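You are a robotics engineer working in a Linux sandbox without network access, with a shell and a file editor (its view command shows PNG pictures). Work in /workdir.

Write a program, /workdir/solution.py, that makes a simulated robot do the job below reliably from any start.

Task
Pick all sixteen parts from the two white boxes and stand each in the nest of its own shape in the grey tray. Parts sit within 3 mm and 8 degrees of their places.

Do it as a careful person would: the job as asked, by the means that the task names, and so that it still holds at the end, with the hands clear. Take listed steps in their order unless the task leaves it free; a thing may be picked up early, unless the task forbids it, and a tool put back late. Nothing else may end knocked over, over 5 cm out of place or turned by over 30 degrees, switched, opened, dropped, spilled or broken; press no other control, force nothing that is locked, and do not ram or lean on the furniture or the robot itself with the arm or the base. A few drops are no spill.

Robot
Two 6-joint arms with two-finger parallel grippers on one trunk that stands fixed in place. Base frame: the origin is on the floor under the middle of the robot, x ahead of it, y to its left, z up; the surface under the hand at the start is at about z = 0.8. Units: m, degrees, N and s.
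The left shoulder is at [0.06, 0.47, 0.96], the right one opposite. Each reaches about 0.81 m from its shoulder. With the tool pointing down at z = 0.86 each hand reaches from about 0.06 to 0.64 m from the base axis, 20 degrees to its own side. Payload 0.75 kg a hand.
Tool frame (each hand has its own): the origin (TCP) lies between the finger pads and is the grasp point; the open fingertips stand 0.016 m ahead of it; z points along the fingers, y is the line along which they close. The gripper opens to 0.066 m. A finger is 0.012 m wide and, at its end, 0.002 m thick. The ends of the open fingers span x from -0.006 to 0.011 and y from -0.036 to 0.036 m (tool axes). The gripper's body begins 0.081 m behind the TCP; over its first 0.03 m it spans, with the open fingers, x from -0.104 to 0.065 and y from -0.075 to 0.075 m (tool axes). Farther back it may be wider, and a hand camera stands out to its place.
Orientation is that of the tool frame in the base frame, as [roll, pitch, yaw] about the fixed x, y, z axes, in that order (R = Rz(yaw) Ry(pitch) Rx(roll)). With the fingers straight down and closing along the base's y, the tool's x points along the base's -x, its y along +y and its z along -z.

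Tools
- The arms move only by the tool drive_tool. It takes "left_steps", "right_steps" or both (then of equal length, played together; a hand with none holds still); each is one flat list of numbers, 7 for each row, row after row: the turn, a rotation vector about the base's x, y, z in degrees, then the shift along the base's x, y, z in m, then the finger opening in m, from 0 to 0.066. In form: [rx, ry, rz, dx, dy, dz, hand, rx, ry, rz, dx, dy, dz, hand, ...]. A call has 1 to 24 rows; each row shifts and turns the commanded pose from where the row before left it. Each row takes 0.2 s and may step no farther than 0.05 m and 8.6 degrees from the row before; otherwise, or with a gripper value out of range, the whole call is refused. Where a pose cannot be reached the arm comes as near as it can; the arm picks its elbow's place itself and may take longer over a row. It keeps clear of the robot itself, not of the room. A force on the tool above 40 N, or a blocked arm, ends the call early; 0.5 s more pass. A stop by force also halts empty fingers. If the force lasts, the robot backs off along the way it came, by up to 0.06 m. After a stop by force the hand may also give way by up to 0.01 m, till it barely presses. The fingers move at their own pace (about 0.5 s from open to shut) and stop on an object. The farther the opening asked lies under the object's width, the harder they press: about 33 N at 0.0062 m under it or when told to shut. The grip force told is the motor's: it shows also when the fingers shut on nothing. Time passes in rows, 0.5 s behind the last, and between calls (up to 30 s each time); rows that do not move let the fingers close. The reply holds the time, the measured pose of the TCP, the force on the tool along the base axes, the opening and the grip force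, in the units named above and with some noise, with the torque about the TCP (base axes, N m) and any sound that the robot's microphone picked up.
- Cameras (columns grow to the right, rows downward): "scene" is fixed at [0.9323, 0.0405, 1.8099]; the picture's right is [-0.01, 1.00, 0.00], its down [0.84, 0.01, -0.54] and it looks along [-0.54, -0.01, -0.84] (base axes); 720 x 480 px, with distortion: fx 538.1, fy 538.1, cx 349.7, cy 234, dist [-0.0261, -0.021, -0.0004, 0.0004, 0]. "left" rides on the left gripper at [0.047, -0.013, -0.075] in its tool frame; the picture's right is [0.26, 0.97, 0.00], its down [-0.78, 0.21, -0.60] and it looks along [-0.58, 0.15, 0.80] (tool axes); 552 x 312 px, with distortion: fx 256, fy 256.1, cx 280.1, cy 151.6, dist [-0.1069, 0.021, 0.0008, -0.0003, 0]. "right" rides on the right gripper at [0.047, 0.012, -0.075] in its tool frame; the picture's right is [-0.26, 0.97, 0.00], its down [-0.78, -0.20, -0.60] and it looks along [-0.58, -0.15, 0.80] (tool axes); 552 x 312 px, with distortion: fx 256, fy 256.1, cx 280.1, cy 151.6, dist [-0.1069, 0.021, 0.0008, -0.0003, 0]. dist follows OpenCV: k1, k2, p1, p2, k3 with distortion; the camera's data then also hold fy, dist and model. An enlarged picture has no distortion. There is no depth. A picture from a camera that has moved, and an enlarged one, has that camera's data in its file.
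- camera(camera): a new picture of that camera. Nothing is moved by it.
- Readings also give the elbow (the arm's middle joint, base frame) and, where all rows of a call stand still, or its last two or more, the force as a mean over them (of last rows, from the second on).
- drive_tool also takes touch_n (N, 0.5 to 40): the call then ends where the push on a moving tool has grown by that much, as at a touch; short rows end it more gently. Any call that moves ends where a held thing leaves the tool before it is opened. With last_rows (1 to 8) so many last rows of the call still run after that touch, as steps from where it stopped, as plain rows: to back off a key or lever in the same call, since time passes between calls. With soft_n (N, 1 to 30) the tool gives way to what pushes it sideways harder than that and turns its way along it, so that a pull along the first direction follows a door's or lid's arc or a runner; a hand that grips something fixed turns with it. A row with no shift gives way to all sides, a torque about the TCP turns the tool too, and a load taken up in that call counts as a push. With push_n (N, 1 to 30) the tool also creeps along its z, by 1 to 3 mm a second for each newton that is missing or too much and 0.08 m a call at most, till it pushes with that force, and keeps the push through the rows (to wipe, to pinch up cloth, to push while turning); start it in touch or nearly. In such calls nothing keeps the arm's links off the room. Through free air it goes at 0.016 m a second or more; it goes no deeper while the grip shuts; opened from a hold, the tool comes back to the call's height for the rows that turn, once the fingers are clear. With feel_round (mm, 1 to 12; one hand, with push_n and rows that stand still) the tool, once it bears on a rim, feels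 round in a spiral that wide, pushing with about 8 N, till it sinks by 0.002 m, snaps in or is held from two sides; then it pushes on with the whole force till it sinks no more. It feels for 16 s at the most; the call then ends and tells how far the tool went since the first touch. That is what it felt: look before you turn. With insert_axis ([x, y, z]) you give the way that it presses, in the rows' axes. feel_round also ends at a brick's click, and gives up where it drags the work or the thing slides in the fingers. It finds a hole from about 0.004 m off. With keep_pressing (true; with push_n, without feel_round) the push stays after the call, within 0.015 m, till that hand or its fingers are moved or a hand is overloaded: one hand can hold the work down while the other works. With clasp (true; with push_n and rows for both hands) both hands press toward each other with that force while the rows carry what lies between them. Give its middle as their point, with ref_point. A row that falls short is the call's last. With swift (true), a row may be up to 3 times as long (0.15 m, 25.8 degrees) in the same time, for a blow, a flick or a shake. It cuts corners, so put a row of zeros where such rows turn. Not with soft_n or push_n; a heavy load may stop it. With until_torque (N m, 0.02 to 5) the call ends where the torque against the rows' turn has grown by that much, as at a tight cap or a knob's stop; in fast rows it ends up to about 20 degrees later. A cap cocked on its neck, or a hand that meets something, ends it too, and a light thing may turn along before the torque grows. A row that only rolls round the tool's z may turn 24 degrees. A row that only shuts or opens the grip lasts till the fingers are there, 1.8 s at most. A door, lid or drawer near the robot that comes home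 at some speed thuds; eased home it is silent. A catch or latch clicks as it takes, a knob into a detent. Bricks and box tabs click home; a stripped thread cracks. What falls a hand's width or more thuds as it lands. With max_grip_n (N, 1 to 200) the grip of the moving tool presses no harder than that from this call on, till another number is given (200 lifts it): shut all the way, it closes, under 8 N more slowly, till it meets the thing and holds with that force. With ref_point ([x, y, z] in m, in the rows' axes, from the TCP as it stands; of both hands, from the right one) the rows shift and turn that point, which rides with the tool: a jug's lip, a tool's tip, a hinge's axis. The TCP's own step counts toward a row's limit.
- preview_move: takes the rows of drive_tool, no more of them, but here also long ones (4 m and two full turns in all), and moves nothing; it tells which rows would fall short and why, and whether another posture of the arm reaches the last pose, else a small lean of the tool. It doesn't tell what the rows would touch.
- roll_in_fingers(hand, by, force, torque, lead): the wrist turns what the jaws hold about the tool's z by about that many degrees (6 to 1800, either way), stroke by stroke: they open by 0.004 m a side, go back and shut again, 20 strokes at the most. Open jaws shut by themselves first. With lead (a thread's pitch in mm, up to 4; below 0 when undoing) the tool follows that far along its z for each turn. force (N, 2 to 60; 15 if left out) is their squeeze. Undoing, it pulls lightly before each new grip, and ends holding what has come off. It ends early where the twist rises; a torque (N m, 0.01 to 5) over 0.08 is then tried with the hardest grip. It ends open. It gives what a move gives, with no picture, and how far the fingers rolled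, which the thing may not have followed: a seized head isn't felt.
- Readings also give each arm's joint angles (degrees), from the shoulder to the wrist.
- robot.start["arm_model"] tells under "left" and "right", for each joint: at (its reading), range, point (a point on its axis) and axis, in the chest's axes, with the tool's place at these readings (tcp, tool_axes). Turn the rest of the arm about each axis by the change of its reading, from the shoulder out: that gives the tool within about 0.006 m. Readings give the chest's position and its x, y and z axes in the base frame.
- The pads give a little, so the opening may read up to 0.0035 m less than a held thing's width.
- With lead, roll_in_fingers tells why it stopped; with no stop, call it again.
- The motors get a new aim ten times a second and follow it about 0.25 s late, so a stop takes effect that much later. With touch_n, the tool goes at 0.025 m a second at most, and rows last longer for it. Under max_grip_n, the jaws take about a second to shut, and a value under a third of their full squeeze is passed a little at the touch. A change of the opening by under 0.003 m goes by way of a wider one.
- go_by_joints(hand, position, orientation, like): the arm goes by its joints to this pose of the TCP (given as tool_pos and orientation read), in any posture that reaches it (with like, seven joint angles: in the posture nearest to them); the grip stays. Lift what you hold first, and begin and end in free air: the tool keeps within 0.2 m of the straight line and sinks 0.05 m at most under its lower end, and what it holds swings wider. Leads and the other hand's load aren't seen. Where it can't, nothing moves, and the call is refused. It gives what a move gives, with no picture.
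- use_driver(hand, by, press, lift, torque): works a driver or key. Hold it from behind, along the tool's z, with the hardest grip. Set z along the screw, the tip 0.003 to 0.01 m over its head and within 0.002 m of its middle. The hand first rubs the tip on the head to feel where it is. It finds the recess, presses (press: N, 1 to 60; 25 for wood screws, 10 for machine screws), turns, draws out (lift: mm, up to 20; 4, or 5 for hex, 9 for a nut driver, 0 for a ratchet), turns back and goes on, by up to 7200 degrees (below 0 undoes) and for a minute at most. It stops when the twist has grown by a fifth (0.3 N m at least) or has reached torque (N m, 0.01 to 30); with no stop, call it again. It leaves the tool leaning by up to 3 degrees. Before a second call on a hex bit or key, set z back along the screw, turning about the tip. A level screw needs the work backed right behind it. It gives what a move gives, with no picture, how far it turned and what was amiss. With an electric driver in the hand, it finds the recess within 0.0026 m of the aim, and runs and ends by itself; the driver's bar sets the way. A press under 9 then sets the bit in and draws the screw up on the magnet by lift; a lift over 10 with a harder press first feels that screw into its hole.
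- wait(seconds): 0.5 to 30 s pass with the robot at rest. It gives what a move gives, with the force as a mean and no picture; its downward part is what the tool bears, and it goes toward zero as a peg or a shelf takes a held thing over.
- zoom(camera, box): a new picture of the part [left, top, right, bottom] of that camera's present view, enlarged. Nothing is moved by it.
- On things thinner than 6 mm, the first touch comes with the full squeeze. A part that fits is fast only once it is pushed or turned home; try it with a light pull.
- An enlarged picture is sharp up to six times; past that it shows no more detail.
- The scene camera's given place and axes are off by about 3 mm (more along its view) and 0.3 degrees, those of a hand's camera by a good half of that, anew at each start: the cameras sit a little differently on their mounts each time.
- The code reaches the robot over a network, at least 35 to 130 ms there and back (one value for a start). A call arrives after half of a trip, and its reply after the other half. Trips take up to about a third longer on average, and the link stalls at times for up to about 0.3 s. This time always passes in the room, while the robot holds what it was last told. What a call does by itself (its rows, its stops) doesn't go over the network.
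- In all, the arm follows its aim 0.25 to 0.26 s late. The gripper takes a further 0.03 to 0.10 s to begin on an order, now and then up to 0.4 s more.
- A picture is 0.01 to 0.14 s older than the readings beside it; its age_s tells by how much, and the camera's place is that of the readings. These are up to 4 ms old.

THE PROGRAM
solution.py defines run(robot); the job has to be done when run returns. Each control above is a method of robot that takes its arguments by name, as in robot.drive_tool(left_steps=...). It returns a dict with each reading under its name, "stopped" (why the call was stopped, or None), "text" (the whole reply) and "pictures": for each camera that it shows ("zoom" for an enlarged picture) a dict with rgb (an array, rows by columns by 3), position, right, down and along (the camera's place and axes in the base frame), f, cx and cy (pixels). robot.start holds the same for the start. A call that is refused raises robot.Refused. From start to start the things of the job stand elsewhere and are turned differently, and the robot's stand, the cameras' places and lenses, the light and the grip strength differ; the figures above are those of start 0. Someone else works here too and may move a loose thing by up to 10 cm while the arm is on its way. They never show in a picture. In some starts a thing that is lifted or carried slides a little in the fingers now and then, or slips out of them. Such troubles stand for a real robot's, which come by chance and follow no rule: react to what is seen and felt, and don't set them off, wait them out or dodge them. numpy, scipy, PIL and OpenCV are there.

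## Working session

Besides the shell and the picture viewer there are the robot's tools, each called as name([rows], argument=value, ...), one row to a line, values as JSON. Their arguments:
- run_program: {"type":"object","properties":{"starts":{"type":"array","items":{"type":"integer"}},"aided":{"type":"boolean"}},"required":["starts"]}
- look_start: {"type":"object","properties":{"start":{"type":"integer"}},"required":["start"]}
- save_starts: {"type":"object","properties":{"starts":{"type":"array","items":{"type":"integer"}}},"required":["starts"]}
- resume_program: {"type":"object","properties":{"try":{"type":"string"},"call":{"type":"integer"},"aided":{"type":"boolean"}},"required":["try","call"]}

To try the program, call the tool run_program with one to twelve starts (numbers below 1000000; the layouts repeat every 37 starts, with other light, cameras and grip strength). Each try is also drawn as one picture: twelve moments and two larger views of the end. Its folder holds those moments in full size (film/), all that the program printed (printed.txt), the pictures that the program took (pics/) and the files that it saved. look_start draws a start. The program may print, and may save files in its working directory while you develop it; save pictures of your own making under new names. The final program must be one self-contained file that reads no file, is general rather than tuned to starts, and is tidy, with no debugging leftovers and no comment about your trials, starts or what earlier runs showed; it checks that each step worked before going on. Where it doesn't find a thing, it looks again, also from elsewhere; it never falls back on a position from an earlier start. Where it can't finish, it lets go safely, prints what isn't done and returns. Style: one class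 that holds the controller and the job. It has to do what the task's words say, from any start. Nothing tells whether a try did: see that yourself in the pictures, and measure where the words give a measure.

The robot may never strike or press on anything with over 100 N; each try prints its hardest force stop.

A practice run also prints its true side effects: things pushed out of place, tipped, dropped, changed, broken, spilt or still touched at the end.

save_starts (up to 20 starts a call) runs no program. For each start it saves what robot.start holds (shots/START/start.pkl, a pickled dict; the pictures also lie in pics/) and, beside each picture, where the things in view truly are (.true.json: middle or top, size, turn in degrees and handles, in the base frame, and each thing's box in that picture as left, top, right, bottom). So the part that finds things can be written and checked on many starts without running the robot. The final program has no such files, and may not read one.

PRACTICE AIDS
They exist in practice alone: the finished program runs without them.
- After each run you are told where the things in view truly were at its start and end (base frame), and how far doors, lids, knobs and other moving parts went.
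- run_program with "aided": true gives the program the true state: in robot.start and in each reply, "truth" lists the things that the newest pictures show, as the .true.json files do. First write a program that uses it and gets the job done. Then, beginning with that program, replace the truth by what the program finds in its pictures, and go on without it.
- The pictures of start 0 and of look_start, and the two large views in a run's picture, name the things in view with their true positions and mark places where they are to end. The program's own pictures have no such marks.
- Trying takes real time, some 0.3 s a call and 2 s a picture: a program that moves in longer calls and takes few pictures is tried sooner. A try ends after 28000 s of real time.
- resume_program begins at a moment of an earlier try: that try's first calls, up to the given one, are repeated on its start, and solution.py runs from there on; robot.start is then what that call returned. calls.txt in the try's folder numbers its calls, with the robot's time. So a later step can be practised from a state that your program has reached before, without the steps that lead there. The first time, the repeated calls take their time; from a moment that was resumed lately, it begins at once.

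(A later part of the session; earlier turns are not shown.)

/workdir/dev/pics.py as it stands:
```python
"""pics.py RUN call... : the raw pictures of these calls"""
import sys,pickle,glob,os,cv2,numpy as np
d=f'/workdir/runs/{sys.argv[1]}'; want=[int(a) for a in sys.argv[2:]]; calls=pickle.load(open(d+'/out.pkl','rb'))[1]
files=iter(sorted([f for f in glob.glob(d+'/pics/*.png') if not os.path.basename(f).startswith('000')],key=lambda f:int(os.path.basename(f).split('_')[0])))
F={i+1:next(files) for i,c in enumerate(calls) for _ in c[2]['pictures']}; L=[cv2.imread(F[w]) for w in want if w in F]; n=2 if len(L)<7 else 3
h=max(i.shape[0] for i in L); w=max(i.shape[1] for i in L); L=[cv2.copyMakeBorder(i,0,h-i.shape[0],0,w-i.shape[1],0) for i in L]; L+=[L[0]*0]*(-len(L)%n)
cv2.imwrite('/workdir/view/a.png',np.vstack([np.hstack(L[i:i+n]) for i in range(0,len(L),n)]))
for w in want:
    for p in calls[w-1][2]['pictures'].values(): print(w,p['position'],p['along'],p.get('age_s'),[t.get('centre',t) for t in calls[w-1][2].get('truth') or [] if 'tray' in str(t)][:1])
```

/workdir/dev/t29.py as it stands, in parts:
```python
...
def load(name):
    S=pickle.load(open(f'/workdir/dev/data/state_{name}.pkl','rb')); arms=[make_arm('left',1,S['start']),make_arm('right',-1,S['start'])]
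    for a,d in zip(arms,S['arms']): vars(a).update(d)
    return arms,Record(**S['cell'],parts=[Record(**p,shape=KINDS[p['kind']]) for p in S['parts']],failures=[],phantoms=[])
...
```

```bash
cd /workdir && dev/L 033_start2030 355 401 | grep -v load | cut -c1-100; OMP_NUM_THREADS=1 python3 dev/replay.py 033_start2030 325 327 331 354 357 412 >/dev/null
```

```text
[355 PRESS [-0.4 -2.2 0. -0.7 0. 0.1] F [-5.1, 6.7, 7.0]
[356 steer [-0.5 -0.9 0.2 0.1 -0. -0.4]
[357 tray 25 0.90 [ 0.6 0.2 -0. -0. ] miss [-2.7 -3. 3.7 -0.2 1.8 0. ]
[358 steer [ 0.5 -1.5 3.3 -0.4 0. 0.2]
[359 tray 22 0.88 [-0.9 -0.2 -0. -0. ] miss [ 1.5 -2.6 7.1 -0.2 -0.1 -0. ]
[360 steer [ 0.8 -1.1 1.2 -0.1 -0.2 -0.1]
[361 tray 19 0.85 [ 0.4 -0.1 -0. -0. ] miss [ 0.4 -2.2 5.2 -0.1 -0.2 -0. ]
[362 PRESS [ 2.3 -4.1 0. -1.3 -0.5 0.1] F [-0.2, 1.7, 6.3]
[363 steer [-0.2 -0.5 3.2 -0.2 -0.1 0.1]
[364 tray 30 0.90 [ 0.6 0.4 0. -0. ] miss [ 1.5 -5.2 7.3 -1.5 -0.5 -0. ]
[365 steer [ 0.6 0. 0.6 -0.1 0.1 -0.2]
[366 tray 21 0.81 [-0.2 -0.5 0. 0. ] miss [ 0.8 1.4 4.7 -0.2 0.1 0. ]
[367 PRESS [ 2.2 -0.6 -1. -1.1 -0.3 0.4] F [-4.5, 6.4, 7.9]
[368 steer [-0.2 -0.1 -0.4 0.1 -0. -0.2]
[369 tray 18 0.91 [-1. 0.2 -0. -0. ] miss [ 2.8 -0.6 2.5 -0.9 -0.3 -0. ]
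[370 steer [ 0.7 0.9 -2.1 0. 0.1 0.1]
[371 tray 16 0.76 [ 0.8 0. -0. 0. ] miss [-1.2 0.8 1.8 -0. 0.1 0. ]
[372 PRESS [-1.1 -1.6 -1.9 -0.8 -0.2 0.1] F [-4.9, 7.8, 7.1]
[373 steer [-0.5 -0.1 0. 0.2 0.1 0.3]
[374 tray 23 0.87 [-0.5 -0.1 -0. 0. ] miss [-1.2 -1.3 2.1 -0.5 -0. 0. ]
[375 steer [-1.1 0.2 -1. -0.2 0. 0. ]
[376 tray 14 0.82 [ 0.5 -0. 0. 0. ] miss [-0.5 0. 3.2 -0.3 0. 0. ]
[377 steer [-0.6 0.5 -1.1 -0.3 -0. 0.1]
[378 tray 14 0.85 [-0.1 0.2 0. 0. ] miss [ 0.5 0.1 3. -0.2 -0. 0. ]
[379 PRESS [ 2.5 -1.2 -0.8 -1. -0.3 -0.1] F [-4.9, 6.3, 7.2]
[380 steer [ 0.1 -0.7 1.5 0.1 0.1 0. ]
[381 tray 21 0.88 [-0.6 -0.1 -0. 0. ] miss [ 3.1 -1.8 4.8 -1. -0.2 0. ]
[382 steer [ 0.3 -2.2 2.8 -0.3 -0.4 -0.2]
[383 tray 28 0.88 [ 1. 0. -0. 0.] miss [-0.4 -4.7 6.9 -0.4 -0.4 -0. ]
[384 steer [-0. 0.3 -1.7 0.1 -0.1 -0.2]
[385 tray 17 0.89 [-0.7 -0.4 -0. -0. ] miss [ 0.7 -1.4 2.3 0.1 -0.1 -0. ]
[386 PRESS [ 1.4 -3.5 -0.8 -0.6 -0.1 0.2] F [0.0, 2.3, 10.3]
[387 steer [-0.2 -0.4 1. 0.3 0.2 -0.2]
[388 tray 18 0.79 [ 0.4 0.2 -0. 0. ] miss [-1.9 -0.9 3.6 6.1 5.2 0. ]
[389 steer [ 1.4 0.7 1.9 -0.1 -0.2 0.1]
[390 tray 20 0.95 [ 0.1 0.1 -0. 0.1] miss [ 1.3 2.8 5.9 -0.1 -0.2 -0. ]
[391 PRESS [ 1.4 0.2 -2.7 -0.8 -0.8 -0. ] F [-3.0, 2.9, 5.1]
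[392 steer [-0.2 -0.9 1.6 -0.2 -0.2 -0.2]
[393 tray 25 0.89 [ 0.1 0.1 -0. 0. ] miss [ 1.1 -1. 3. -1. -1. -0. ]
[394 PRESS [ 1.9 -2.7 -2.4 -2.1 -1.1 0.1] F [-2.1, 4.3, 7.9]
[395 steer [-0.6 -0.2 -0.7 0.2 0.2 -0.1]
[396 tray 27 0.82 [-0. 0.2 0. 0. ] miss [ 1.2 -3. 0.9 -1.8 -1. -0. ]
[397 steer [ 0.6 0.4 0.1 -0.4 -0.1 0. ]
[398 tray 20 0.94 [-0.1 -0.4 0. -0. ] miss [-0.4 3.1 5.2 5.9 1.9 0. ]
[399 steer [ 1.1 -0. 1. -0.1 -0.1 0.3]
[400 tray 26 0.83 [ 0. 0.1 -0. 0. ] miss [ 1.2 -15. 4.8 -21.5 -0.4 0. ]
[401 steer [-0.3 0.9 -2. 0.2 0.2 0.2]
[401 FAIL insert the round billet did not go into its nest 
```

View /workdir/view/a.png

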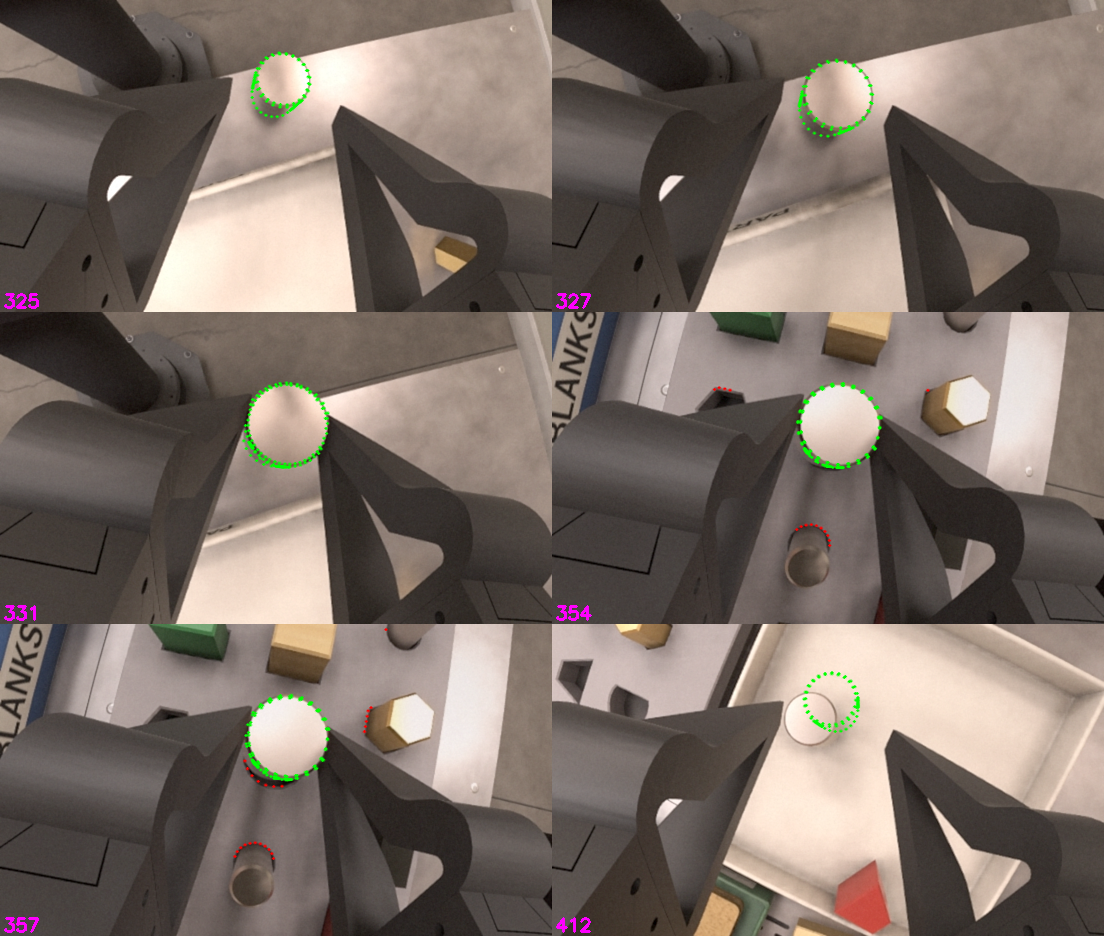

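run_program(starts=[2037,2046,2050,2052,2056,2058,2061,2062,2065,2068,2069,2038])

```text
start 2037: the program ran to its end; ended at 769 s after 505 calls; force stops 0; side effects: none; picture: runs/034_start2037/film.png
truly, at the start (base frame, m): grey nest tray middle [0.51, 0.06, 0.811], turned -90.0 degrees; hex spacer middle [0.698, -0.143, 0.818], turned -119.0 degrees; hex spacer middle [0.578, 0.463, 0.822], turned 78.0 degrees; hex spacer middle [0.474, 0.453, 0.822], turned -90.0 degrees; round billet middle [0.384, 0.374, 0.819], turned -38.0 degrees; round billet middle [0.39, 0.536, 0.819], turned -158.0 degrees; guide pin middle [0.549, 0.561, 0.821], turned 162.0 degrees; guide pin middle [0.563, 0.302, 0.825], turned -41.0 degrees; square block middle [0.601, -0.423, 0.82], turned -125.0 degrees; square block middle [0.426, -0.396, 0.82], turned -159.0 degrees; corner stop middle [0.462, 0.556, 0.818], turned 75.0 degrees; corner stop middle [0.499, -0.431, 0.818], turned -164.0 degrees; clamp wedge middle [0.533, 0.442, 0.822], turned -83.0 degrees; clamp wedge middle [0.366, -0.054, 0.818], turned 62.0 degrees; feed cam middle [0.651, -0.141, 0.818], turned -100.0 degrees; feed cam middle [0.454, -0.321, 0.822], turned 13.0 degrees
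truly, at the end (base frame, m): grey nest tray middle [0.51, 0.06, 0.811], turned -90.0 degrees; hex spacer middle [0.567, 0.06, 0.826], turned -60.0 degrees; hex spacer middle [0.453, 0.032, 0.826], turned -30.0 degrees; hex spacer middle [0.51, 0.172, 0.826], turned -60.0 degrees; round billet middle [0.51, 0.061, 0.827], turned -95.0 degrees; round billet middle [0.454, 0.199, 0.827], turned 156.0 degrees; guide pin middle [0.454, -0.024, 0.829], turned 105.0 degrees; guide pin middle [0.509, 0.116, 0.829], turned -67.0 degrees; square block middle [0.51, -0.051, 0.828], turned -90.0 degrees; square block middle [0.51, 0.004, 0.828], turned 0.0 degrees; corner stop middle [0.564, 0.001, 0.826], turned 180.0 degrees; corner stop middle [0.456, -0.083, 0.826], turned -90.0 degrees; clamp wedge middle [0.566, 0.115, 0.826], turned 180.0 degrees; clamp wedge middle [0.453, 0.144, 0.826], turned 90.0 degrees; feed cam middle [0.567, -0.056, 0.826], turned -180.0 degrees; feed cam middle [0.571, 0.172, 0.826], turned -93.0 degrees
Looking again, because the corner stop is not where it was seen.
All sixteen parts stand in their nests.

start 2046: the program ran to its end; ended at 846 s after 529 calls; force stops 0; side effects: none; picture: runs/034_start2046/film.png
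truly, at the start (base frame, m): grey nest tray middle [0.553, -0.075, 0.811], turned -93.0 degrees; hex spacer middle [0.68, -0.422, 0.822], turned -58.0 degrees; hex spacer middle [0.474, 0.291, 0.822], turned 15.0 degrees; hex spacer middle [0.548, 0.405, 0.818], turned 36.0 degrees; round billet middle [0.428, 0.243, 0.819], turned 174.0 degrees; round billet middle [0.53, 0.287, 0.823], turned 179.0 degrees; guide pin middle [0.578, 0.227, 0.825], turned 1.0 degrees; guide pin middle [0.68, 0.218, 0.821], turned -89.0 degrees; square block middle [0.429, -0.487, 0.82], turned -109.0 degrees; square block middle [0.696, -0.259, 0.82], turned -45.0 degrees; corner stop middle [0.474, 0.364, 0.818], turned -93.0 degrees; corner stop middle [0.493, -0.35, 0.822], turned -172.0 degrees; clamp wedge middle [0.535, 0.185, 0.822], turned 56.0 degrees; clamp wedge middle [0.46, -0.577, 0.818], turned -59.0 degrees; feed cam middle [0.514, -0.42, 0.822], turned -44.0 degrees; feed cam middle [0.638, -0.324, 0.822], turned -96.0 degrees
truly, at the end (base frame, m): grey nest tray middle [0.553, -0.075, 0.811], turned -93.0 degrees; hex spacer middle [0.495, -0.1, 0.826], turned 26.0 degrees; hex spacer middle [0.608, -0.077, 0.826], turned -63.0 degrees; hex spacer middle [0.56, 0.037, 0.826], turned -4.0 degrees; round billet middle [0.553, -0.074, 0.827], turned 139.0 degrees; round billet middle [0.505, 0.069, 0.827], turned 156.0 degrees; guide pin middle [0.492, -0.155, 0.829], turned -17.0 degrees; guide pin middle [0.556, -0.019, 0.829], turned -137.0 degrees; square block middle [0.546, -0.187, 0.828], turned -93.0 degrees; square block middle [0.549, -0.131, 0.828], turned -93.0 degrees; corner stop middle [0.603, -0.136, 0.826], turned 177.0 degrees; corner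 stop middle [0.491, -0.214, 0.826], turned -93.0 degrees; clamp wedge middle [0.5, 0.013, 0.826], turned 87.0 degrees; clamp wedge middle [0.612, -0.023, 0.826], turned 177.0 degrees; feed cam middle [0.601, -0.195, 0.826], turned 177.0 degrees; feed cam middle [0.619, 0.033, 0.826], turned -94.0 degrees
Looking again, because the corner stop has turned too far in the fingers.
All sixteen parts stand in their nests.

start 2050: the program ran to its end; ended at 759 s after 470 calls; force stops 0; side effects: none; picture: runs/034_start2050/film.png
truly, at the start (base frame, m): grey nest tray middle [0.375, 0.0, 0.811], turned -91.0 degrees; hex spacer middle [0.571, -0.192, 0.818], turned -154.0 degrees; hex spacer middle [0.399, 0.355, 0.822], turned 59.0 degrees; hex spacer middle [0.235, 0.099, 0.818], turned 28.0 degrees; round billet middle [0.426, 0.239, 0.823], turned -63.0 degrees; round billet middle [0.415, 0.293, 0.823], turned 147.0 degrees; guide pin middle [0.272, 0.209, 0.821], turned -122.0 degrees; guide pin middle [0.337, 0.518, 0.821], turned -14.0 degrees; square block middle [0.382, -0.478, 0.82], turned 21.0 degrees; square block middle [0.358, -0.283, 0.824], turned -117.0 degrees; corner stop middle [0.275, 0.509, 0.818], turned -5.0 degrees; corner stop middle [0.309, -0.294, 0.822], turned -79.0 degrees; clamp wedge middle [0.252, -0.004, 0.818], turned 74.0 degrees; clamp wedge middle [0.3, -0.447, 0.818], turned 67.0 degrees; feed cam middle [0.474, -0.447, 0.818], turned 125.0 degrees; feed cam middle [0.376, -0.37, 0.822], turned 40.0 degrees
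truly, at the end (base frame, m): grey nest tray middle [0.375, 0.0, 0.811], turned -91.0 degrees; hex spacer middle [0.431, -0.002, 0.826], turned -121.0 degrees; hex spacer middle [0.377, 0.112, 0.826], turned -1.0 degrees; hex spacer middle [0.318, -0.027, 0.826], turned 29.0 degrees; round billet middle [0.321, 0.141, 0.827], turned -12.0 degrees; round billet middle [0.375, 0.001, 0.827], turned 108.0 degrees; guide pin middle [0.318, -0.084, 0.829], turned -133.0 degrees; guide pin middle [0.376, 0.057, 0.829], turned -71.0 degrees; square block middle [0.374, -0.057, 0.828], turned 89.0 degrees; square block middle [0.373, -0.111, 0.828], turned 179.0 degrees; corner stop middle [0.429, -0.06, 0.826], turned 179.0 degrees; corner stop middle [0.319, -0.141, 0.826], turned -91.0 degrees; clamp wedge middle [0.32, 0.085, 0.826], turned 89.0 degrees; clamp wedge middle [0.432, 0.054, 0.826], turned 179.0 degrees; feed cam middle [0.438, 0.111, 0.826], turned -91.0 degrees; feed cam middle [0.43, -0.117, 0.826], turned 179.0 degrees
Looking again, because the clamp wedge is not where it was seen.
Looking again, because the round billet is not where it was seen.
Looking again, because the round billet is not where it was seen.
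All sixteen parts stand in their nests.

start 2052: the program ran to its end; ended at 760 s after 516 calls; force stops 0; side effects: none; picture: runs/034_start2052/film.png
truly, at the start (base frame, m): grey nest tray middle [0.422, -0.006, 0.811], turned -87.0 degrees; hex spacer middle [0.451, -0.362, 0.822], turned -144.0 degrees; hex spacer middle [0.469, 0.501, 0.818], turned -161.0 degrees; hex spacer middle [0.461, 0.318, 0.822], turned 19.0 degrees; round billet middle [0.35, 0.375, 0.823], turned 28.0 degrees; round billet middle [0.281, 0.418, 0.819], turned 23.0 degrees; guide pin middle [0.502, 0.29, 0.825], turned -66.0 degrees; guide pin middle [0.281, 0.254, 0.821], turned -39.0 degrees; square block middle [0.291, -0.123, 0.82], turned -21.0 degrees; square block middle [0.477, -0.432, 0.82], turned -73.0 degrees; corner stop middle [0.327, 0.516, 0.818], turned 86.0 degrees; corner stop middle [0.407, -0.478, 0.818], turned -165.0 degrees; clamp wedge middle [0.279, 0.195, 0.818], turned 7.0 degrees; clamp wedge middle [0.609, -0.172, 0.818], turned -107.0 degrees; feed cam middle [0.281, -0.2, 0.818], turned -150.0 degrees; feed cam middle [0.286, -0.378, 0.818], turned -40.0 degrees
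truly, at the end (base frame, m): grey nest tray middle [0.422, -0.006, 0.811], turned -87.0 degrees; hex spacer middle [0.368, -0.037, 0.826], turned -147.0 degrees; hex spacer middle [0.416, 0.106, 0.826], turned 123.0 degrees; hex spacer middle [0.478, -0.003, 0.826], turned 3.0 degrees; round billet middle [0.422, -0.006, 0.827], turned -81.0 degrees; round billet middle [0.358, 0.131, 0.827], turned -4.0 degrees; guide pin middle [0.371, -0.093, 0.829], turned -114.0 degrees; guide pin middle [0.42, 0.049, 0.829], turned -127.0 degrees; square block middle [0.428, -0.117, 0.828], turned -86.0 degrees; square block middle [0.425, -0.062, 0.828], turned -176.0 degrees; corner stop middle [0.479, -0.062, 0.826], turned -177.0 degrees; corner stop middle [0.376, -0.151, 0.826], turned -86.0 degrees; clamp wedge middle [0.36, 0.075, 0.826], turned 93.0 degrees; clamp wedge middle [0.475, 0.052, 0.826], turned -178.0 degrees; feed cam middle [0.485, -0.119, 0.826], turned -175.0 degrees; feed cam middle [0.476, 0.109, 0.826], turned -88.0 degrees
Looking again, because the left arm was stopped (stopped in row 10 (left hand): the held thing left the tool; the commanded pose is now the measured one).
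All sixteen parts stand in their nests.

start 2056: the program ran to its end; ended at 838 s after 545 calls; force stops 0; side effects: none; picture: runs/034_start2056/film.png
truly, at the start (base frame, m): grey nest tray middle [0.571, -0.043, 0.811], turned -95.0 degrees; hex spacer middle [0.726, -0.23, 0.818], turned -53.0 degrees; hex spacer middle [0.427, 0.243, 0.818], turned 18.0 degrees; hex spacer middle [0.638, 0.422, 0.818], turned -120.0 degrees; round billet middle [0.553, 0.442, 0.819], turned 69.0 degrees; round billet middle [0.553, 0.242, 0.823], turned 72.0 degrees; guide pin middle [0.678, 0.302, 0.821], turned -101.0 degrees; guide pin middle [0.652, 0.205, 0.825], turned -11.0 degrees; square block middle [0.621, -0.556, 0.82], turned -124.0 degrees; square block middle [0.49, -0.495, 0.82], turned 121.0 degrees; corner stop middle [0.432, 0.07, 0.818], turned 115.0 degrees; corner stop middle [0.514, -0.286, 0.822], turned 127.0 degrees; clamp wedge middle [0.498, 0.241, 0.822], turned -167.0 degrees; clamp wedge middle [0.686, -0.488, 0.818], turned -156.0 degrees; feed cam middle [0.565, -0.482, 0.818], turned 18.0 degrees; feed cam middle [0.64, -0.4, 0.822], turned -58.0 degrees
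truly, at the end (base frame, m): grey nest tray middle [0.571, -0.043, 0.811], turned -95.0 degrees; hex spacer middle [0.626, -0.049, 0.826], turned -5.0 degrees; hex spacer middle [0.581, 0.068, 0.826], turned -66.0 degrees; hex spacer middle [0.513, -0.066, 0.826], turned -95.0 degrees; round billet middle [0.528, 0.101, 0.827], turned 39.0 degrees; round billet middle [0.571, -0.042, 0.827], turned 146.0 degrees; guide pin middle [0.577, 0.013, 0.829], turned -168.0 degrees; guide pin middle [0.507, -0.122, 0.829], turned -45.0 degrees; square block middle [0.562, -0.154, 0.828], turned -95.0 degrees; square block middle [0.567, -0.098, 0.828], turned 85.0 degrees; corner stop middle [0.62, -0.107, 0.826], turned 175.0 degrees; corner stop middle [0.504, -0.18, 0.826], turned -95.0 degrees; clamp wedge middle [0.631, 0.007, 0.826], turned 175.0 degrees; clamp wedge middle [0.521, 0.046, 0.826], turned 85.0 degrees; feed cam middle [0.616, -0.163, 0.826], turned 175.0 degrees; feed cam middle [0.641, 0.063, 0.826], turned -96.0 degrees
Looking again, because the tray is not where it was seen.
All sixteen parts stand in their nests.

start 2058: the program ran to its end; ended at 963 s after 628 calls; force stops 0; side effects: none; picture: runs/034_start2058/film.png
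truly, at the start (base frame, m): grey nest tray middle [0.483, -0.096, 0.811], turned -91.0 degrees; hex spacer middle [0.387, -0.328, 0.822], turned -39.0 degrees; hex spacer middle [0.342, 0.185, 0.818], turned -19.0 degrees; hex spacer middle [0.553, 0.381, 0.818], turned 97.0 degrees; round billet middle [0.331, 0.285, 0.819], turned 59.0 degrees; round billet middle [0.351, 0.379, 0.819], turned -71.0 degrees; guide pin middle [0.549, 0.154, 0.825], turned 4.0 degrees; guide pin middle [0.457, 0.295, 0.825], turned 82.0 degrees; square block middle [0.33, -0.354, 0.82], turned -111.0 degrees; square block middle [0.493, -0.532, 0.82], turned 81.0 degrees; corner stop middle [0.448, 0.399, 0.818], turned 26.0 degrees; corner stop middle [0.386, -0.596, 0.818], turned -90.0 degrees; clamp wedge middle [0.395, 0.273, 0.822], turned -98.0 degrees; clamp wedge middle [0.604, -0.379, 0.813], turned 2.0 degrees; feed cam middle [0.605, -0.488, 0.818], turned -15.0 degrees; feed cam middle [0.4, -0.482, 0.822], turned -138.0 degrees
truly, at the end (base frame, m): grey nest tray middle [0.483, -0.096, 0.811], turned -91.0 degrees; hex spacer middle [0.427, -0.124, 0.826], turned -30.0 degrees; hex spacer middle [0.539, -0.097, 0.826], turned 180.0 degrees; hex spacer middle [0.484, 0.015, 0.826], turned 59.0 degrees; round billet middle [0.483, -0.096, 0.827], turned -77.0 degrees; round billet middle [0.429, 0.044, 0.827], turned -97.0 degrees; guide pin middle [0.426, -0.18, 0.829], turned -44.0 degrees; guide pin middle [0.485, -0.041, 0.829], turned 47.0 degrees; square block middle [0.483, -0.208, 0.828], turned -90.0 degrees; square block middle [0.484, -0.152, 0.828], turned -1.0 degrees; corner stop middle [0.537, -0.155, 0.826], turned 179.0 degrees; corner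 stop middle [0.428, -0.239, 0.826], turned -91.0 degrees; clamp wedge middle [0.427, -0.013, 0.826], turned 89.0 degrees; clamp wedge middle [0.541, -0.042, 0.826], turned 180.0 degrees; feed cam middle [0.538, -0.214, 0.826], turned 180.0 degrees; feed cam middle [0.545, 0.015, 0.826], turned -90.0 degrees
Looking again, because the feed cam cannot be put down there as it is held.
Looking again, because the feed cam is not where it was seen.
All sixteen parts stand in their nests.

start 2061: the program ran to its end; ended at 2216 s after 1226 calls; force stops 0; side effects: kit pin1 on the floor; picture: runs/034_start2061/film.png
truly, at the start (base frame, m): grey nest tray middle [0.389, -0.134, 0.811], turned -88.0 degrees; hex spacer middle [0.247, -0.596, 0.818], turned 162.0 degrees; hex spacer middle [0.412, 0.12, 0.822], turned 168.0 degrees; hex spacer middle [0.362, 0.262, 0.822], turned 29.0 degrees; round billet middle [0.226, 0.232, 0.819], turned 105.0 degrees; round billet middle [0.36, 0.373, 0.819], turned -145.0 degrees; guide pin middle [0.472, 0.309, 0.821], turned -86.0 degrees; guide pin middle [0.28, 0.347, 0.821], turned -164.0 degrees; square block middle [0.353, -0.527, 0.824], turned -141.0 degrees; square block middle [0.596, -0.441, 0.82], turned -108.0 degrees; corner stop middle [0.23, -0.012, 0.818], turned 89.0 degrees; corner stop middle [0.587, -0.347, 0.818], turned -84.0 degrees; clamp wedge middle [0.304, 0.154, 0.822], turned 123.0 degrees; clamp wedge middle [0.388, -0.632, 0.818], turned -29.0 degrees; feed cam middle [0.429, -0.526, 0.822], turned 66.0 degrees; feed cam middle [0.441, -0.378, 0.822], turned 109.0 degrees
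truly, at the end (base frame, m): grey nest tray middle [0.389, -0.134, 0.811], turned -89.0 degrees; hex spacer middle [0.334, -0.164, 0.826], turned -89.0 degrees; hex spacer middle [0.386, -0.022, 0.826], turned -179.0 degrees; hex spacer middle [0.445, -0.133, 0.826], turned 62.0 degrees; round billet middle [0.389, -0.133, 0.827], turned 139.0 degrees; round billet middle [0.329, 0.005, 0.827], turned -179.0 degrees; guide pin middle [0.388, -0.079, 0.829], turned -81.0 degrees; square block middle [0.393, -0.246, 0.828], turned -89.0 degrees; square block middle [0.391, -0.19, 0.828], turned 92.0 degrees; corner stop middle [0.443, -0.192, 0.826], turned -179.0 degrees; corner stop middle [0.34, -0.279, 0.826], turned -88.0 degrees; clamp wedge middle [0.443, -0.077, 0.826], turned -178.0 degrees; clamp wedge middle [0.331, -0.051, 0.826], turned 92.0 degrees; feed cam middle [0.448, -0.249, 0.826], turned -176.0 degrees; feed cam middle [0.447, -0.021, 0.826], turned -88.0 degrees; pusher head middle [0.332, -0.107, 0.83], turned -88.0 degrees
Looking again, because the left arm was stopped (stopped in row 7 (left hand): the held thing left the tool; the commanded pose is now the measured one).
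Looking again, because the guide pin is not in the fingers.
Looking again, because the hex spacer is not where it was seen.
Looking again, because the guide pin is not where it was seen.
Looking again, because the guide pin is not where it was seen.
Looking again, because the guide pin is not where it was seen.
Looking again, because the guide pin is not where it was seen.
Looking again, because the guide pin is not where it was seen.
Looking again, because the guide pin is not where it was seen.
Looking again, because the guide pin is not where it was seen.
Looking again, because the fingers did not close on the guide pin.
Looking again, because the guide pin is not where it was seen.
Not done: no part in the nest for guide pin

start 2062: the program ran to its end; ended at 958 s after 596 calls; force stops 0; side effects: none; picture: runs/034_start2062/film.png
truly, at the start (base frame, m): grey nest tray middle [0.522, 0.001, 0.811], turned -93.0 degrees; hex spacer middle [0.422, -0.218, 0.822], turned 6.0 degrees; hex spacer middle [0.485, 0.512, 0.818], turned -82.0 degrees; hex spacer middle [0.543, 0.271, 0.822], turned 166.0 degrees; round billet middle [0.609, 0.508, 0.819], turned 79.0 degrees; round billet middle [0.376, 0.387, 0.819], turned -108.0 degrees; guide pin middle [0.513, 0.207, 0.821], turned -10.0 degrees; guide pin middle [0.373, 0.323, 0.821], turned 85.0 degrees; square block middle [0.437, -0.299, 0.824], turned 114.0 degrees; square block middle [0.58, -0.267, 0.824], turned 67.0 degrees; corner stop middle [0.411, 0.49, 0.818], turned -52.0 degrees; corner stop middle [0.421, -0.46, 0.818], turned 137.0 degrees; clamp wedge middle [0.477, 0.251, 0.822], turned -79.0 degrees; clamp wedge middle [0.606, -0.475, 0.818], turned -140.0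 degrees; feed cam middle [0.659, -0.233, 0.818], turned -108.0 degrees; feed cam middle [0.385, -0.076, 0.818], turned -178.0 degrees
truly, at the end (base frame, m): grey nest tray middle [0.522, 0.001, 0.811], turned -93.0 degrees; hex spacer middle [0.578, -0.002, 0.826], turned 118.0 degrees; hex spacer middle [0.465, -0.025, 0.826], turned -93.0 degrees; hex spacer middle [0.527, 0.113, 0.826], turned 117.0 degrees; round billet middle [0.522, 0.001, 0.827], turned 19.0 degrees; round billet middle [0.473, 0.144, 0.827], turned -121.0 degrees; guide pin middle [0.461, -0.08, 0.829], turned -127.0 degrees; guide pin middle [0.524, 0.057, 0.829], turned 58.0 degrees; square block middle [0.517, -0.11, 0.828], turned 88.0 degrees; square block middle [0.52, -0.054, 0.828], turned 177.0 degrees; corner stop middle [0.573, -0.06, 0.826], turned 177.0 degrees; corner stop middle [0.461, -0.139, 0.826], turned -93.0 degrees; clamp wedge middle [0.469, 0.087, 0.826], turned 87.0 degrees; clamp wedge middle [0.58, 0.054, 0.826], turned 177.0 degrees; feed cam middle [0.589, 0.109, 0.826], turned -93.0 degrees; feed cam middle [0.572, -0.118, 0.826], turned 177.0 degrees
Looking again, because the corner stop is not where it was seen.
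Looking again, because the fingers did not get round the pusher head.
Looking again, because the way to the pusher head is blocked.
All sixteen parts stand in their nests.

start 2065: the program ran to its end; ended at 1086 s after 672 calls; force stops 0; side effects: none; picture: runs/034_start2065/film.png
truly, at the start (base frame, m): grey nest tray middle [0.36, -0.04, 0.811], turned -90.0 degrees; hex spacer middle [0.232, -0.216, 0.818], turned 129.0 degrees; hex spacer middle [0.225, 0.274, 0.818], turned -173.0 degrees; hex spacer middle [0.418, 0.209, 0.822], turned -51.0 degrees; round billet middle [0.298, 0.327, 0.823], turned -22.0 degrees; round billet middle [0.427, 0.316, 0.823], turned 54.0 degrees; guide pin middle [0.358, 0.439, 0.821], turned 65.0 degrees; guide pin middle [0.273, 0.23, 0.825], turned 57.0 degrees; square block middle [0.432, -0.512, 0.82], turned 12.0 degrees; square block middle [0.628, -0.232, 0.82], turned -28.0 degrees; corner stop middle [0.441, 0.431, 0.818], turned 43.0 degrees; corner stop middle [0.34, -0.357, 0.822], turned 37.0 degrees; clamp wedge middle [0.339, 0.203, 0.822], turned 36.0 degrees; clamp wedge middle [0.313, -0.287, 0.822], turned 166.0 degrees; feed cam middle [0.24, -0.443, 0.818], turned 100.0 degrees; feed cam middle [0.501, -0.443, 0.818], turned 163.0 degrees
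truly, at the end (base frame, m): grey nest tray middle [0.36, -0.04, 0.811], turned -90.0 degrees; hex spacer middle [0.305, -0.068, 0.826], turned 90.0 degrees; hex spacer middle [0.417, -0.04, 0.826], turned 180.0 degrees; hex spacer middle [0.361, 0.072, 0.826], turned -60.0 degrees; round billet middle [0.361, -0.04, 0.827], turned -53.0 degrees; round billet middle [0.304, 0.1, 0.827], turned 16.0 degrees; guide pin middle [0.36, 0.016, 0.829], turned 17.0 degrees; guide pin middle [0.304, -0.125, 0.829], turned -13.0 degrees; square block middle [0.359, -0.097, 0.828], turned -179.0 degrees; square block middle [0.36, -0.152, 0.828], turned 0.0 degrees; corner stop middle [0.413, -0.099, 0.826], turned 180.0 degrees; corner stop middle [0.307, -0.182, 0.826], turned -90.0 degrees; clamp wedge middle [0.303, 0.043, 0.826], turned 90.0 degrees; clamp wedge middle [0.416, 0.015, 0.826], turned -180.0 degrees; feed cam middle [0.416, -0.157, 0.826], turned -178.0 degrees; feed cam middle [0.421, 0.072, 0.826], turned -90.0 degrees
Looking again, because the clamp wedge is not where it was seen.
Looking again, because the square block is not where it was seen.
Looking again, because the square block is not where it was seen.
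Looking again, because the fingers did not close on the square block.
Looking again, because the square block is not where it was seen.
Looking again, because the fingers did not close on the square block.
All sixteen parts stand in their nests.

start 2068: the program ran to its end; ended at 681 s after 455 calls; force stops 0; side effects: none; picture: runs/034_start2068/film.png
truly, at the start (base frame, m): grey nest tray middle [0.428, -0.089, 0.811], turned -90.0 degrees; hex spacer middle [0.468, -0.463, 0.822], turned -104.0 degrees; hex spacer middle [0.296, 0.024, 0.818], turned 58.0 degrees; hex spacer middle [0.281, 0.218, 0.818], turned -144.0 degrees; round billet middle [0.345, 0.386, 0.819], turned -79.0 degrees; round billet middle [0.413, 0.416, 0.819], turned 121.0 degrees; guide pin middle [0.482, 0.389, 0.821], turned -9.0 degrees; guide pin middle [0.394, 0.288, 0.825], turned -90.0 degrees; square block middle [0.4, -0.555, 0.82], turned 92.0 degrees; square block middle [0.33, -0.352, 0.824], turned -122.0 degrees; corner stop middle [0.465, 0.159, 0.822], turned 81.0 degrees; corner stop middle [0.409, -0.39, 0.822], turned -37.0 degrees; clamp wedge middle [0.475, 0.266, 0.822], turned 67.0 degrees; clamp wedge middle [0.438, -0.318, 0.822], turned -173.0 degrees; feed cam middle [0.589, -0.293, 0.818], turned -90.0 degrees; feed cam middle [0.538, -0.372, 0.818], turned -43.0 degrees
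truly, at the end (base frame, m): grey nest tray middle [0.428, -0.089, 0.811], turned -90.0 degrees; hex spacer middle [0.484, -0.089, 0.826], turned -60.0 degrees; hex spacer middle [0.372, -0.116, 0.826], turned 30.0 degrees; hex spacer middle [0.429, 0.022, 0.826], turned 179.0 degrees; round billet middle [0.372, 0.051, 0.827], turned -125.0 degrees; round billet middle [0.429, -0.09, 0.827], turned -155.0 degrees; guide pin middle [0.429, -0.033, 0.829], turned -54.0 degrees; guide pin middle [0.372, -0.172, 0.829], turned 130.0 degrees; square block middle [0.428, -0.201, 0.828], turned 90.0 degrees; square block middle [0.429, -0.144, 0.828], turned -90.0 degrees; corner stop middle [0.482, -0.147, 0.826], turned -180.0 degrees; corner stop middle [0.374, -0.231, 0.826], turned -90.0 degrees; clamp wedge middle [0.372, -0.005, 0.826], turned 90.0 degrees; clamp wedge middle [0.485, -0.034, 0.826], turned 180.0 degrees; feed cam middle [0.484, -0.206, 0.826], turned -178.0 degrees; feed cam middle [0.489, 0.023, 0.826], turned -90.0 degrees
Looking again, because the round billet is not where it was seen.
All sixteen parts stand in their nests.

start 2069: the program ran to its end; ended at 671 s after 474 calls; force stops 0; side effects: none; picture: runs/034_start2069/film.png
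truly, at the start (base frame, m): grey nest tray middle [0.41, -0.04, 0.811], turned -90.0 degrees; hex spacer middle [0.277, -0.324, 0.818], turned -37.0 degrees; hex spacer middle [0.292, 0.016, 0.818], turned -67.0 degrees; hex spacer middle [0.524, 0.062, 0.818], turned 96.0 degrees; round billet middle [0.284, 0.169, 0.819], turned -65.0 degrees; round billet middle [0.501, 0.341, 0.823], turned -51.0 degrees; guide pin middle [0.494, 0.199, 0.825], turned 29.0 degrees; guide pin middle [0.378, 0.405, 0.821], turned 53.0 degrees; square block middle [0.468, -0.379, 0.824], turned -95.0 degrees; square block middle [0.384, -0.33, 0.824], turned 62.0 degrees; corner stop middle [0.398, 0.257, 0.822], turned 154.0 degrees; corner stop middle [0.593, -0.235, 0.818], turned -63.0 degrees; clamp wedge middle [0.505, 0.26, 0.822], turned -130.0 degrees; clamp wedge middle [0.284, -0.168, 0.818], turned 1.0 degrees; feed cam middle [0.323, -0.382, 0.822], turned 139.0 degrees; feed cam middle [0.357, -0.513, 0.818], turned 70.0 degrees
truly, at the end (base frame, m): grey nest tray middle [0.41, -0.04, 0.811], turned -90.0 degrees; hex spacer middle [0.354, -0.069, 0.826], turned 30.0 degrees; hex spacer middle [0.41, 0.072, 0.826], turned -120.0 degrees; hex spacer middle [0.466, -0.04, 0.826], turned 60.0 degrees; round billet middle [0.353, 0.1, 0.827], turned -56.0 degrees; round billet middle [0.41, -0.04, 0.827], turned -91.0 degrees; guide pin middle [0.41, 0.016, 0.829], turned 6.0 degrees; guide pin middle [0.355, -0.125, 0.829], turned 25.0 degrees; square block middle [0.411, -0.095, 0.828], turned -90.0 degrees; square block middle [0.41, -0.152, 0.828], turned 0.0 degrees; corner stop middle [0.463, -0.098, 0.826], turned 180.0 degrees; corner stop middle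 [0.357, -0.183, 0.826], turned -90.0 degrees; clamp wedge middle [0.465, 0.015, 0.826], turned -180.0 degrees; clamp wedge middle [0.353, 0.045, 0.826], turned 90.0 degrees; feed cam middle [0.47, 0.072, 0.826], turned -92.0 degrees; feed cam middle [0.466, -0.156, 0.826], turned -179.0 degrees
Looking again, because the tray is not where it was seen.
All sixteen parts stand in their nests.

start 2038: the program ran to its end; ended at 720 s after 501 calls; force stops 0; side effects: none; picture: runs/034_start2038/film.png
truly, at the start (base frame, m): grey nest tray middle [0.475, -0.001, 0.811], turned -89.0 degrees; hex spacer middle [0.51, -0.216, 0.822], turned 64.0 degrees; hex spacer middle [0.406, 0.247, 0.822], turned 153.0 degrees; hex spacer middle [0.508, 0.278, 0.822], turned -126.0 degrees; round billet middle [0.408, 0.493, 0.819], turned 166.0 degrees; round billet middle [0.472, 0.459, 0.819], turned -3.0 degrees; guide pin middle [0.534, 0.39, 0.825], turned -57.0 degrees; guide pin middle [0.326, 0.402, 0.821], turned -31.0 degrees; square block middle [0.639, -0.179, 0.82], turned -156.0 degrees; square block middle [0.409, -0.287, 0.824], turned -161.0 degrees; corner stop middle [0.53, 0.496, 0.818], turned 102.0 degrees; corner stop middle [0.455, -0.342, 0.822], turned -99.0 degrees; clamp wedge middle [0.339, 0.162, 0.818], turned -51.0 degrees; clamp wedge middle [0.388, -0.488, 0.818], turned -81.0 degrees; feed cam middle [0.724, -0.234, 0.818], turned -14.0 degrees; feed cam middle [0.697, -0.17, 0.818], turned -72.0 degrees
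truly, at the end (base frame, m): grey nest tray middle [0.475, -0.001, 0.811], turned -89.0 degrees; hex spacer middle [0.532, 0.001, 0.826], turned 2.0 degrees; hex spacer middle [0.419, -0.03, 0.826], turned -148.0 degrees; hex spacer middle [0.472, 0.111, 0.826], turned -178.0 degrees; round billet middle [0.415, 0.138, 0.827], turned 125.0 degrees; round billet middle [0.475, -0.001, 0.827], turned 28.0 degrees; guide pin middle [0.422, -0.086, 0.829], turned -119.0 degrees; guide pin middle [0.473, 0.056, 0.829], turned -61.0 degrees; square block middle [0.477, -0.056, 0.828], turned -89.0 degrees; square block middle [0.477, -0.113, 0.828], turned -178.0 degrees; corner stop middle [0.53, -0.058, 0.826], turned -178.0 degrees; corner stop middle [0.424, -0.145, 0.826], turned -89.0 degrees; clamp wedge middle [0.416, 0.081, 0.826], turned 91.0 degrees; clamp wedge middle [0.53, 0.056, 0.826], turned -179.0 degrees; feed cam middle [0.533, 0.113, 0.826], turned -91.0 degrees; feed cam middle [0.534, -0.116, 0.826], turned -178.0 degrees
All sixteen parts stand in their nests.
```

```bash
cd /workdir; dev/S 034_start2061 0 620 330 | grep -E "FAIL|guide|SURVEY" | head -24; echo; dev/S 034_start2065 330 700 200
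```

```text
[19 SURVEY filled 0 clamp 305,153 t0 s93; clamp 389,-634 t0 s93; squar 354,-528 t0 s92; feed 434,-529 t0 s92; hex s 248,-597 t0 s90; pushe 364,-393 t0 s90; round 227,231 t0 s88; feed 446,-377 t0 s86; guide 473,308 t0 s86; hex s 413,119 t0 s86; corne 233,-15 t0 s85; corne 585,-346 t0 s83; hex s 363,261 t0 s82; round 361,373 t0 s7
[263 MOVE left guide pin [473.2 307.9] nest 9 w 18 cost 3 2 lean [22, 22]
[271 FAIL drive the left arm was stopped 7 the held thing left the tool
[290 SURVEY filled 8 clamp 305,153 t0 s93; round 227,231 t0 s90; feed 446,-377 t0 s86; guide 473,308 t0 s82; corne 585,-346 t0 s82; hex s 363,261 t0 s80; guide 281,347 t0 s75; squar 597,-442 t0 s73 MISSING []
[290 MOVE left guide pin [473.3 308.3] nest 9 w 18 cost 3 2 lean [22, 22]
[437 MOVE left guide pin [281. 346.7] nest None w 18 cost 0 0 lean [0, 0]
[453 MOVE right guide pin [271.3 -0.8] nest 1 w 18 cost 0 0 lean [0, 0]
[462 FAIL see_load the guide pin is not in the fingers 
[481 SURVEY filled 13 hex s 363,261 t0 s80; squar 597,-442 t0 s73; guide 543,-498 t0 s63 MISSING []
[499 FAIL see_part the hex spacer is not where it was seen 0
[517 SURVEY filled 13 hex s 244,44 t0 s99; squar 597,-442 t0 s71; guide 543,-499 t0 s65 MISSING []
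[561 SURVEY filled 14 squar 597,-442 t0 s72; guide 543,-499 t0 s62 MISSING []
[614 SURVEY filled 15 guide 489,151 t63 s62 MISSING []
[614 MOVE left guide pin [488.8 150.9] nest 1 w 18 cost 23 14 lean [18, 52]
[616 FAIL see_part the guide pin is not where it was seen 0

[342 MOVE right feed cam [ 244.6 -445. ] nest 11 w 34 cost 15 0 lean [0, 0]
[361 MOVE right square block [ 628.1 -234.3] nest None w 0 cost 12 4 lean [46, 46]
[371 FAIL see_part the square block is not where it was seen 0
[389 SURVEY filled 14 squar 628,-234 t0 s86; feed 503,-442 t0 s62 MISSING []
[389 MOVE right square block [ 628.1 -234.3] nest None w 0 cost 17 4 lean [38, 38]
[402 FAIL see_part the square block is not where it was seen 0
[420 SURVEY filled 14 squar 633,-235 t0 s98; feed 503,-442 t0 s61 MISSING []
[420 MOVE right square block [ 632.7 -235.3] nest None w 0 cost 25 11 lean [39, 39]
[431 MOVE right square block [ 610.3 -270.5] nest 6 w 26 cost 19 3 lean [30, 30]
[439 FAIL pick the fingers did not close on the square block 
[458 SURVEY filled 14 squar 617,-265 t89 s102; feed 503,-442 t0 s61 MISSING []
[458 MOVE right square block [ 617.5 -264.9] nest None w 0 cost 21 8 lean [55, 55]
[468 FAIL see_part the square block is not where it was seen 0
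[486 SURVEY filled 14 squar 619,-262 t0 s98; feed 500,-446 t42 s64 MISSING []
[486 MOVE right square block [ 619.1 -261.8] nest 6 w 26 cost 59 6 lean [38, 38]
[497 FAIL pick the fingers did not close on the square block 
[516 SURVEY filled 14 squar 617,-267 t89 s100; feed 503,-442 t0 s62 MISSING []
[516 MOVE right square block [ 616.9 -266.8] nest None w 40 cost 40 3 lean [30, 30]
[536 MOVE right square block [ 411. -311.3] nest 6 w 26 cost 8 22 lean [38, 52]
[583 SURVEY filled 15 feed 503,-442 t0 s61 MISSING []
[583 MOVE right feed cam [ 502.9 -441.7] nest None w 0 cost 17 14 lean [24, 24]
[585 MOVE right feed cam [ 506.2 -440.2] nest None w 0 cost 21 19 lean [24, 24]
[595 MOVE right feed cam [ 492.2 -480. ] nest None w 25 cost 8 4 lean [23, 22]
[611 MOVE right feed cam [ 476.8 -201.3] nest 15 w 25 cost 6 4 lean [30, 30]
[672 SURVEY filled 16 MISSING []
```

```bash
cd /workdir && dev/L 034_start2061 453 463 | cut -c1-130; python3 - <<'EOF'
import pickle
st,calls,_=pickle.load(open('/workdir/runs/034_start2061/out.pkl','rb'))
for i in range(455,464):
    n,k,r=calls[i]; print(i+1,n,len(k.get('right_steps',[]))//7,r.get('time_s'),r.get('right_tool_pos'),r.get('right_width'),[l for l in r['text'].split('\n') if 'sound' in l or 'heard' in l])
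EOF
dev/L 034_start2065 361 372 | cut -c1-110;  dev/L 034_start2065 390 403 | cut -c1-110; dev/L 034_start2065 421 440 | cut -c1-110; dev/L 034_start2065 487 498 | cut -c1-110; OMP_NUM_THREADS=1 python3 dev/pics.py 034_start2061 455 457 460 461 462 466
```

```text
[453 part 72 [ 0.1 0.5 -0. -0. -0. -0. ]
[453 MOVE right guide pin [271.3 -0.8] nest 1 w 18 cost 0.00 0.00 lean [0, 0] q5 [21, -4]
[454 travel [ 0.8 -2.6 2.2 0.2 -0.5 -0.1]
[455 travel [-0.1 0.7 1.1 -0.1 -0. 0.3]
[456 part 75 [-0.1 1.1 0.1 0. 0. 0. ]
[457 steer [-0.6 0.3 1. 0. 0.1 0. ]
[458 part 64 [ 0.1 0.5 0.2 -0. 0. 0. ]
[459 steer [-0.7 -1. -1.4 -0.3 0. -0. ]
[461 steer [ 1.1 0.5 1.1 -0. -0.2 0.1]
[462 FAIL see_load the guide pin is not in the fingers 
456 camera 0 None None None []
457 drive_tool 6 674.0 [0.2686, 0.0154, 0.8653] 0.0315 []
458 camera 0 None None None []
459 drive_tool 5 675.9 [0.2684, 0.0147, 0.843] 0.0315 []
460 drive_tool 2 677.1 [0.2685, 0.0145, 0.8426] 0.0167 []
461 drive_tool 8 679.4 [0.2702, 0.0146, 0.8998] 0.0 []
462 camera 0 None None None []
463 wait 0 680.7 [0.2702, 0.0147, 0.9004] 0.0 ['heard: thud, thud']
464 drive_tool 2 682.0 [0.2703, 0.0148, 0.9008] 0.0122 []
[361 tray 84 0.90 [ 0.2 0.2 0. -0. ] 
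[361 seated 11 feed cam True 87 [-0.2 -0.2 1.9]
[361 MOVE right square block [ 628.1 -234.3] nest None w 0 cost 12.86 4.91 lean [46, 46] q5 [66, 77]
[362 travel [-0.5 -0.4 0.5 -0.2 0.2 -0.2]
[363 part 81 [ 3.2 0.9 0.5 0. -0. -0.6]
[364 steer [ 1. -0.2 1.9 0.5 -0.3 -0.1]
[365 part 85 [-0.6 0.2 0.9 0. -0. 0.4]
[366 steer [ 0.8 1.1 1.7 0.1 -0.5 0.2]
[367 DRAG [-0.1 -0.1 0.8 0.3 -0.2 -0.1] [4.4, 2.3, -1.6]
[368 steer [ 0.4 0.8 1. 0.1 -0.2 -0.1]
[370 steer [-0.4 0.7 1.6 0.1 -0.3 -0.1]
[371 FAIL see_part the square block is not where it was seen 0
[390 travel [-0.7 -1.6 -0.1 -0.4 -0. -0.2]
[391 part 84 [ 2.1 1.7 0.1 0. -0. 0.1]
[392 steer [-0.9 0.4 -1.2 -0.2 0.1 0. ]
[393 part 86 [-0. -0. 0.1 0. -0. -0.1]
[394 steer [ 0.3 1.3 -0.7 0.1 0.2 0.2]
[395 part 85 [-0.3 0.3 0. 0. -0. 0. ]
[396 steer [ 1. 1. 2.3 0.1 -0.3 0.2]
[397 steer [ 0.5 0.2 1.8 0. -0.2 0. ]
[398 DRAG [-0.1 -0. -0. -0. -0.1 0.1] [5.2, 3.2, -0.9]
[399 steer [-0.6 -0.4 -1. -0.3 0.2 -0. ]
[401 steer [ 0. -0.4 -0.9 -0. -0.1 -0.1]
[402 FAIL see_part the square block is not where it was seen 0
[422 travel [ 0.1 -0.6 -1. 0.1 -0.1 -0.2]
[423 part 83 [ 2.5 2.4 0.3 0. -0. 0.1]
[424 steer [ 1.1 0.4 0. -0. -0.1 0.1]
[425 part 84 [-0.4 -0.4 0.3 0. -0. -0.3]
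[426 steer [ 0.8 0.6 2.1 -0. -0.2 0. ]
[427 DRAG [ 0.8 -0.5 1.7 0.1 -0.2 0. ] [4.4, 1.7, -1.7]
[428 steer [ 0.6 -1.2 1.1 -0.2 0.1 -0.4]
[430 steer [ 0.5 0.2 1.5 0.3 -0.4 -0. ]
[431 part 53 [ 9.5 -3.2 0.1 0. 0. 2.9]
[431 MOVE right square block [ 610.3 -270.5] nest 6 w 26 cost 19.37 3.64 lean [30, 30] q5 [-111, -32]
[432 travel [-0.5 0.7 -1.7 -0.1 0. 0.1]
[433 part 59 [ 1.9 2.3 0. 0. -0. -4.3]
[434 steer [-0.4 -1. -1.2 -0.4 -0. 0.1]
[435 part 53 [ 0.8 -0.2 0.1 -0. -0. 1.3]
[436 steer [-0. -0.3 0. -0. 0.1 -0.2]
[439 steer [-0.7 0.9 -0.2 -0. 0.2 -0.1]
[439 FAIL pick the fingers did not close on the square block 
[488 travel [-0.3 -1.4 -0.8 -0. -0.3 0. ]
[489 part 52 [-1.7 4.3 -0.1 -0. 0. -0. ]
[490 steer [ 0.1 1.5 -0.8 0.1 -0.2 -0. ]
[491 part 49 [ 0.2 -1. -0.1 -0. -0. 3.6]
[492 steer [ 0.1 0.4 0.1 -0. -0. -0. ]
[493 part 49 [-1.2 -0.8 0. -0. -0. -3. ]
[494 steer [ 0.4 -0. 0.6 -0.3 0.1 0.2]
[497 steer [-0.1 0.3 -0.4 -0. -0.1 -0.1]
[497 FAIL pick the fingers did not close on the square block 
462 [ 0.2232 -0.012   0.9712] [ 0.5721  0.321  -0.7548] 0.021 []
466 [1.0115 0.7477 1.7604] [-0.4913 -0.5694 -0.6591] 0.027 []
```

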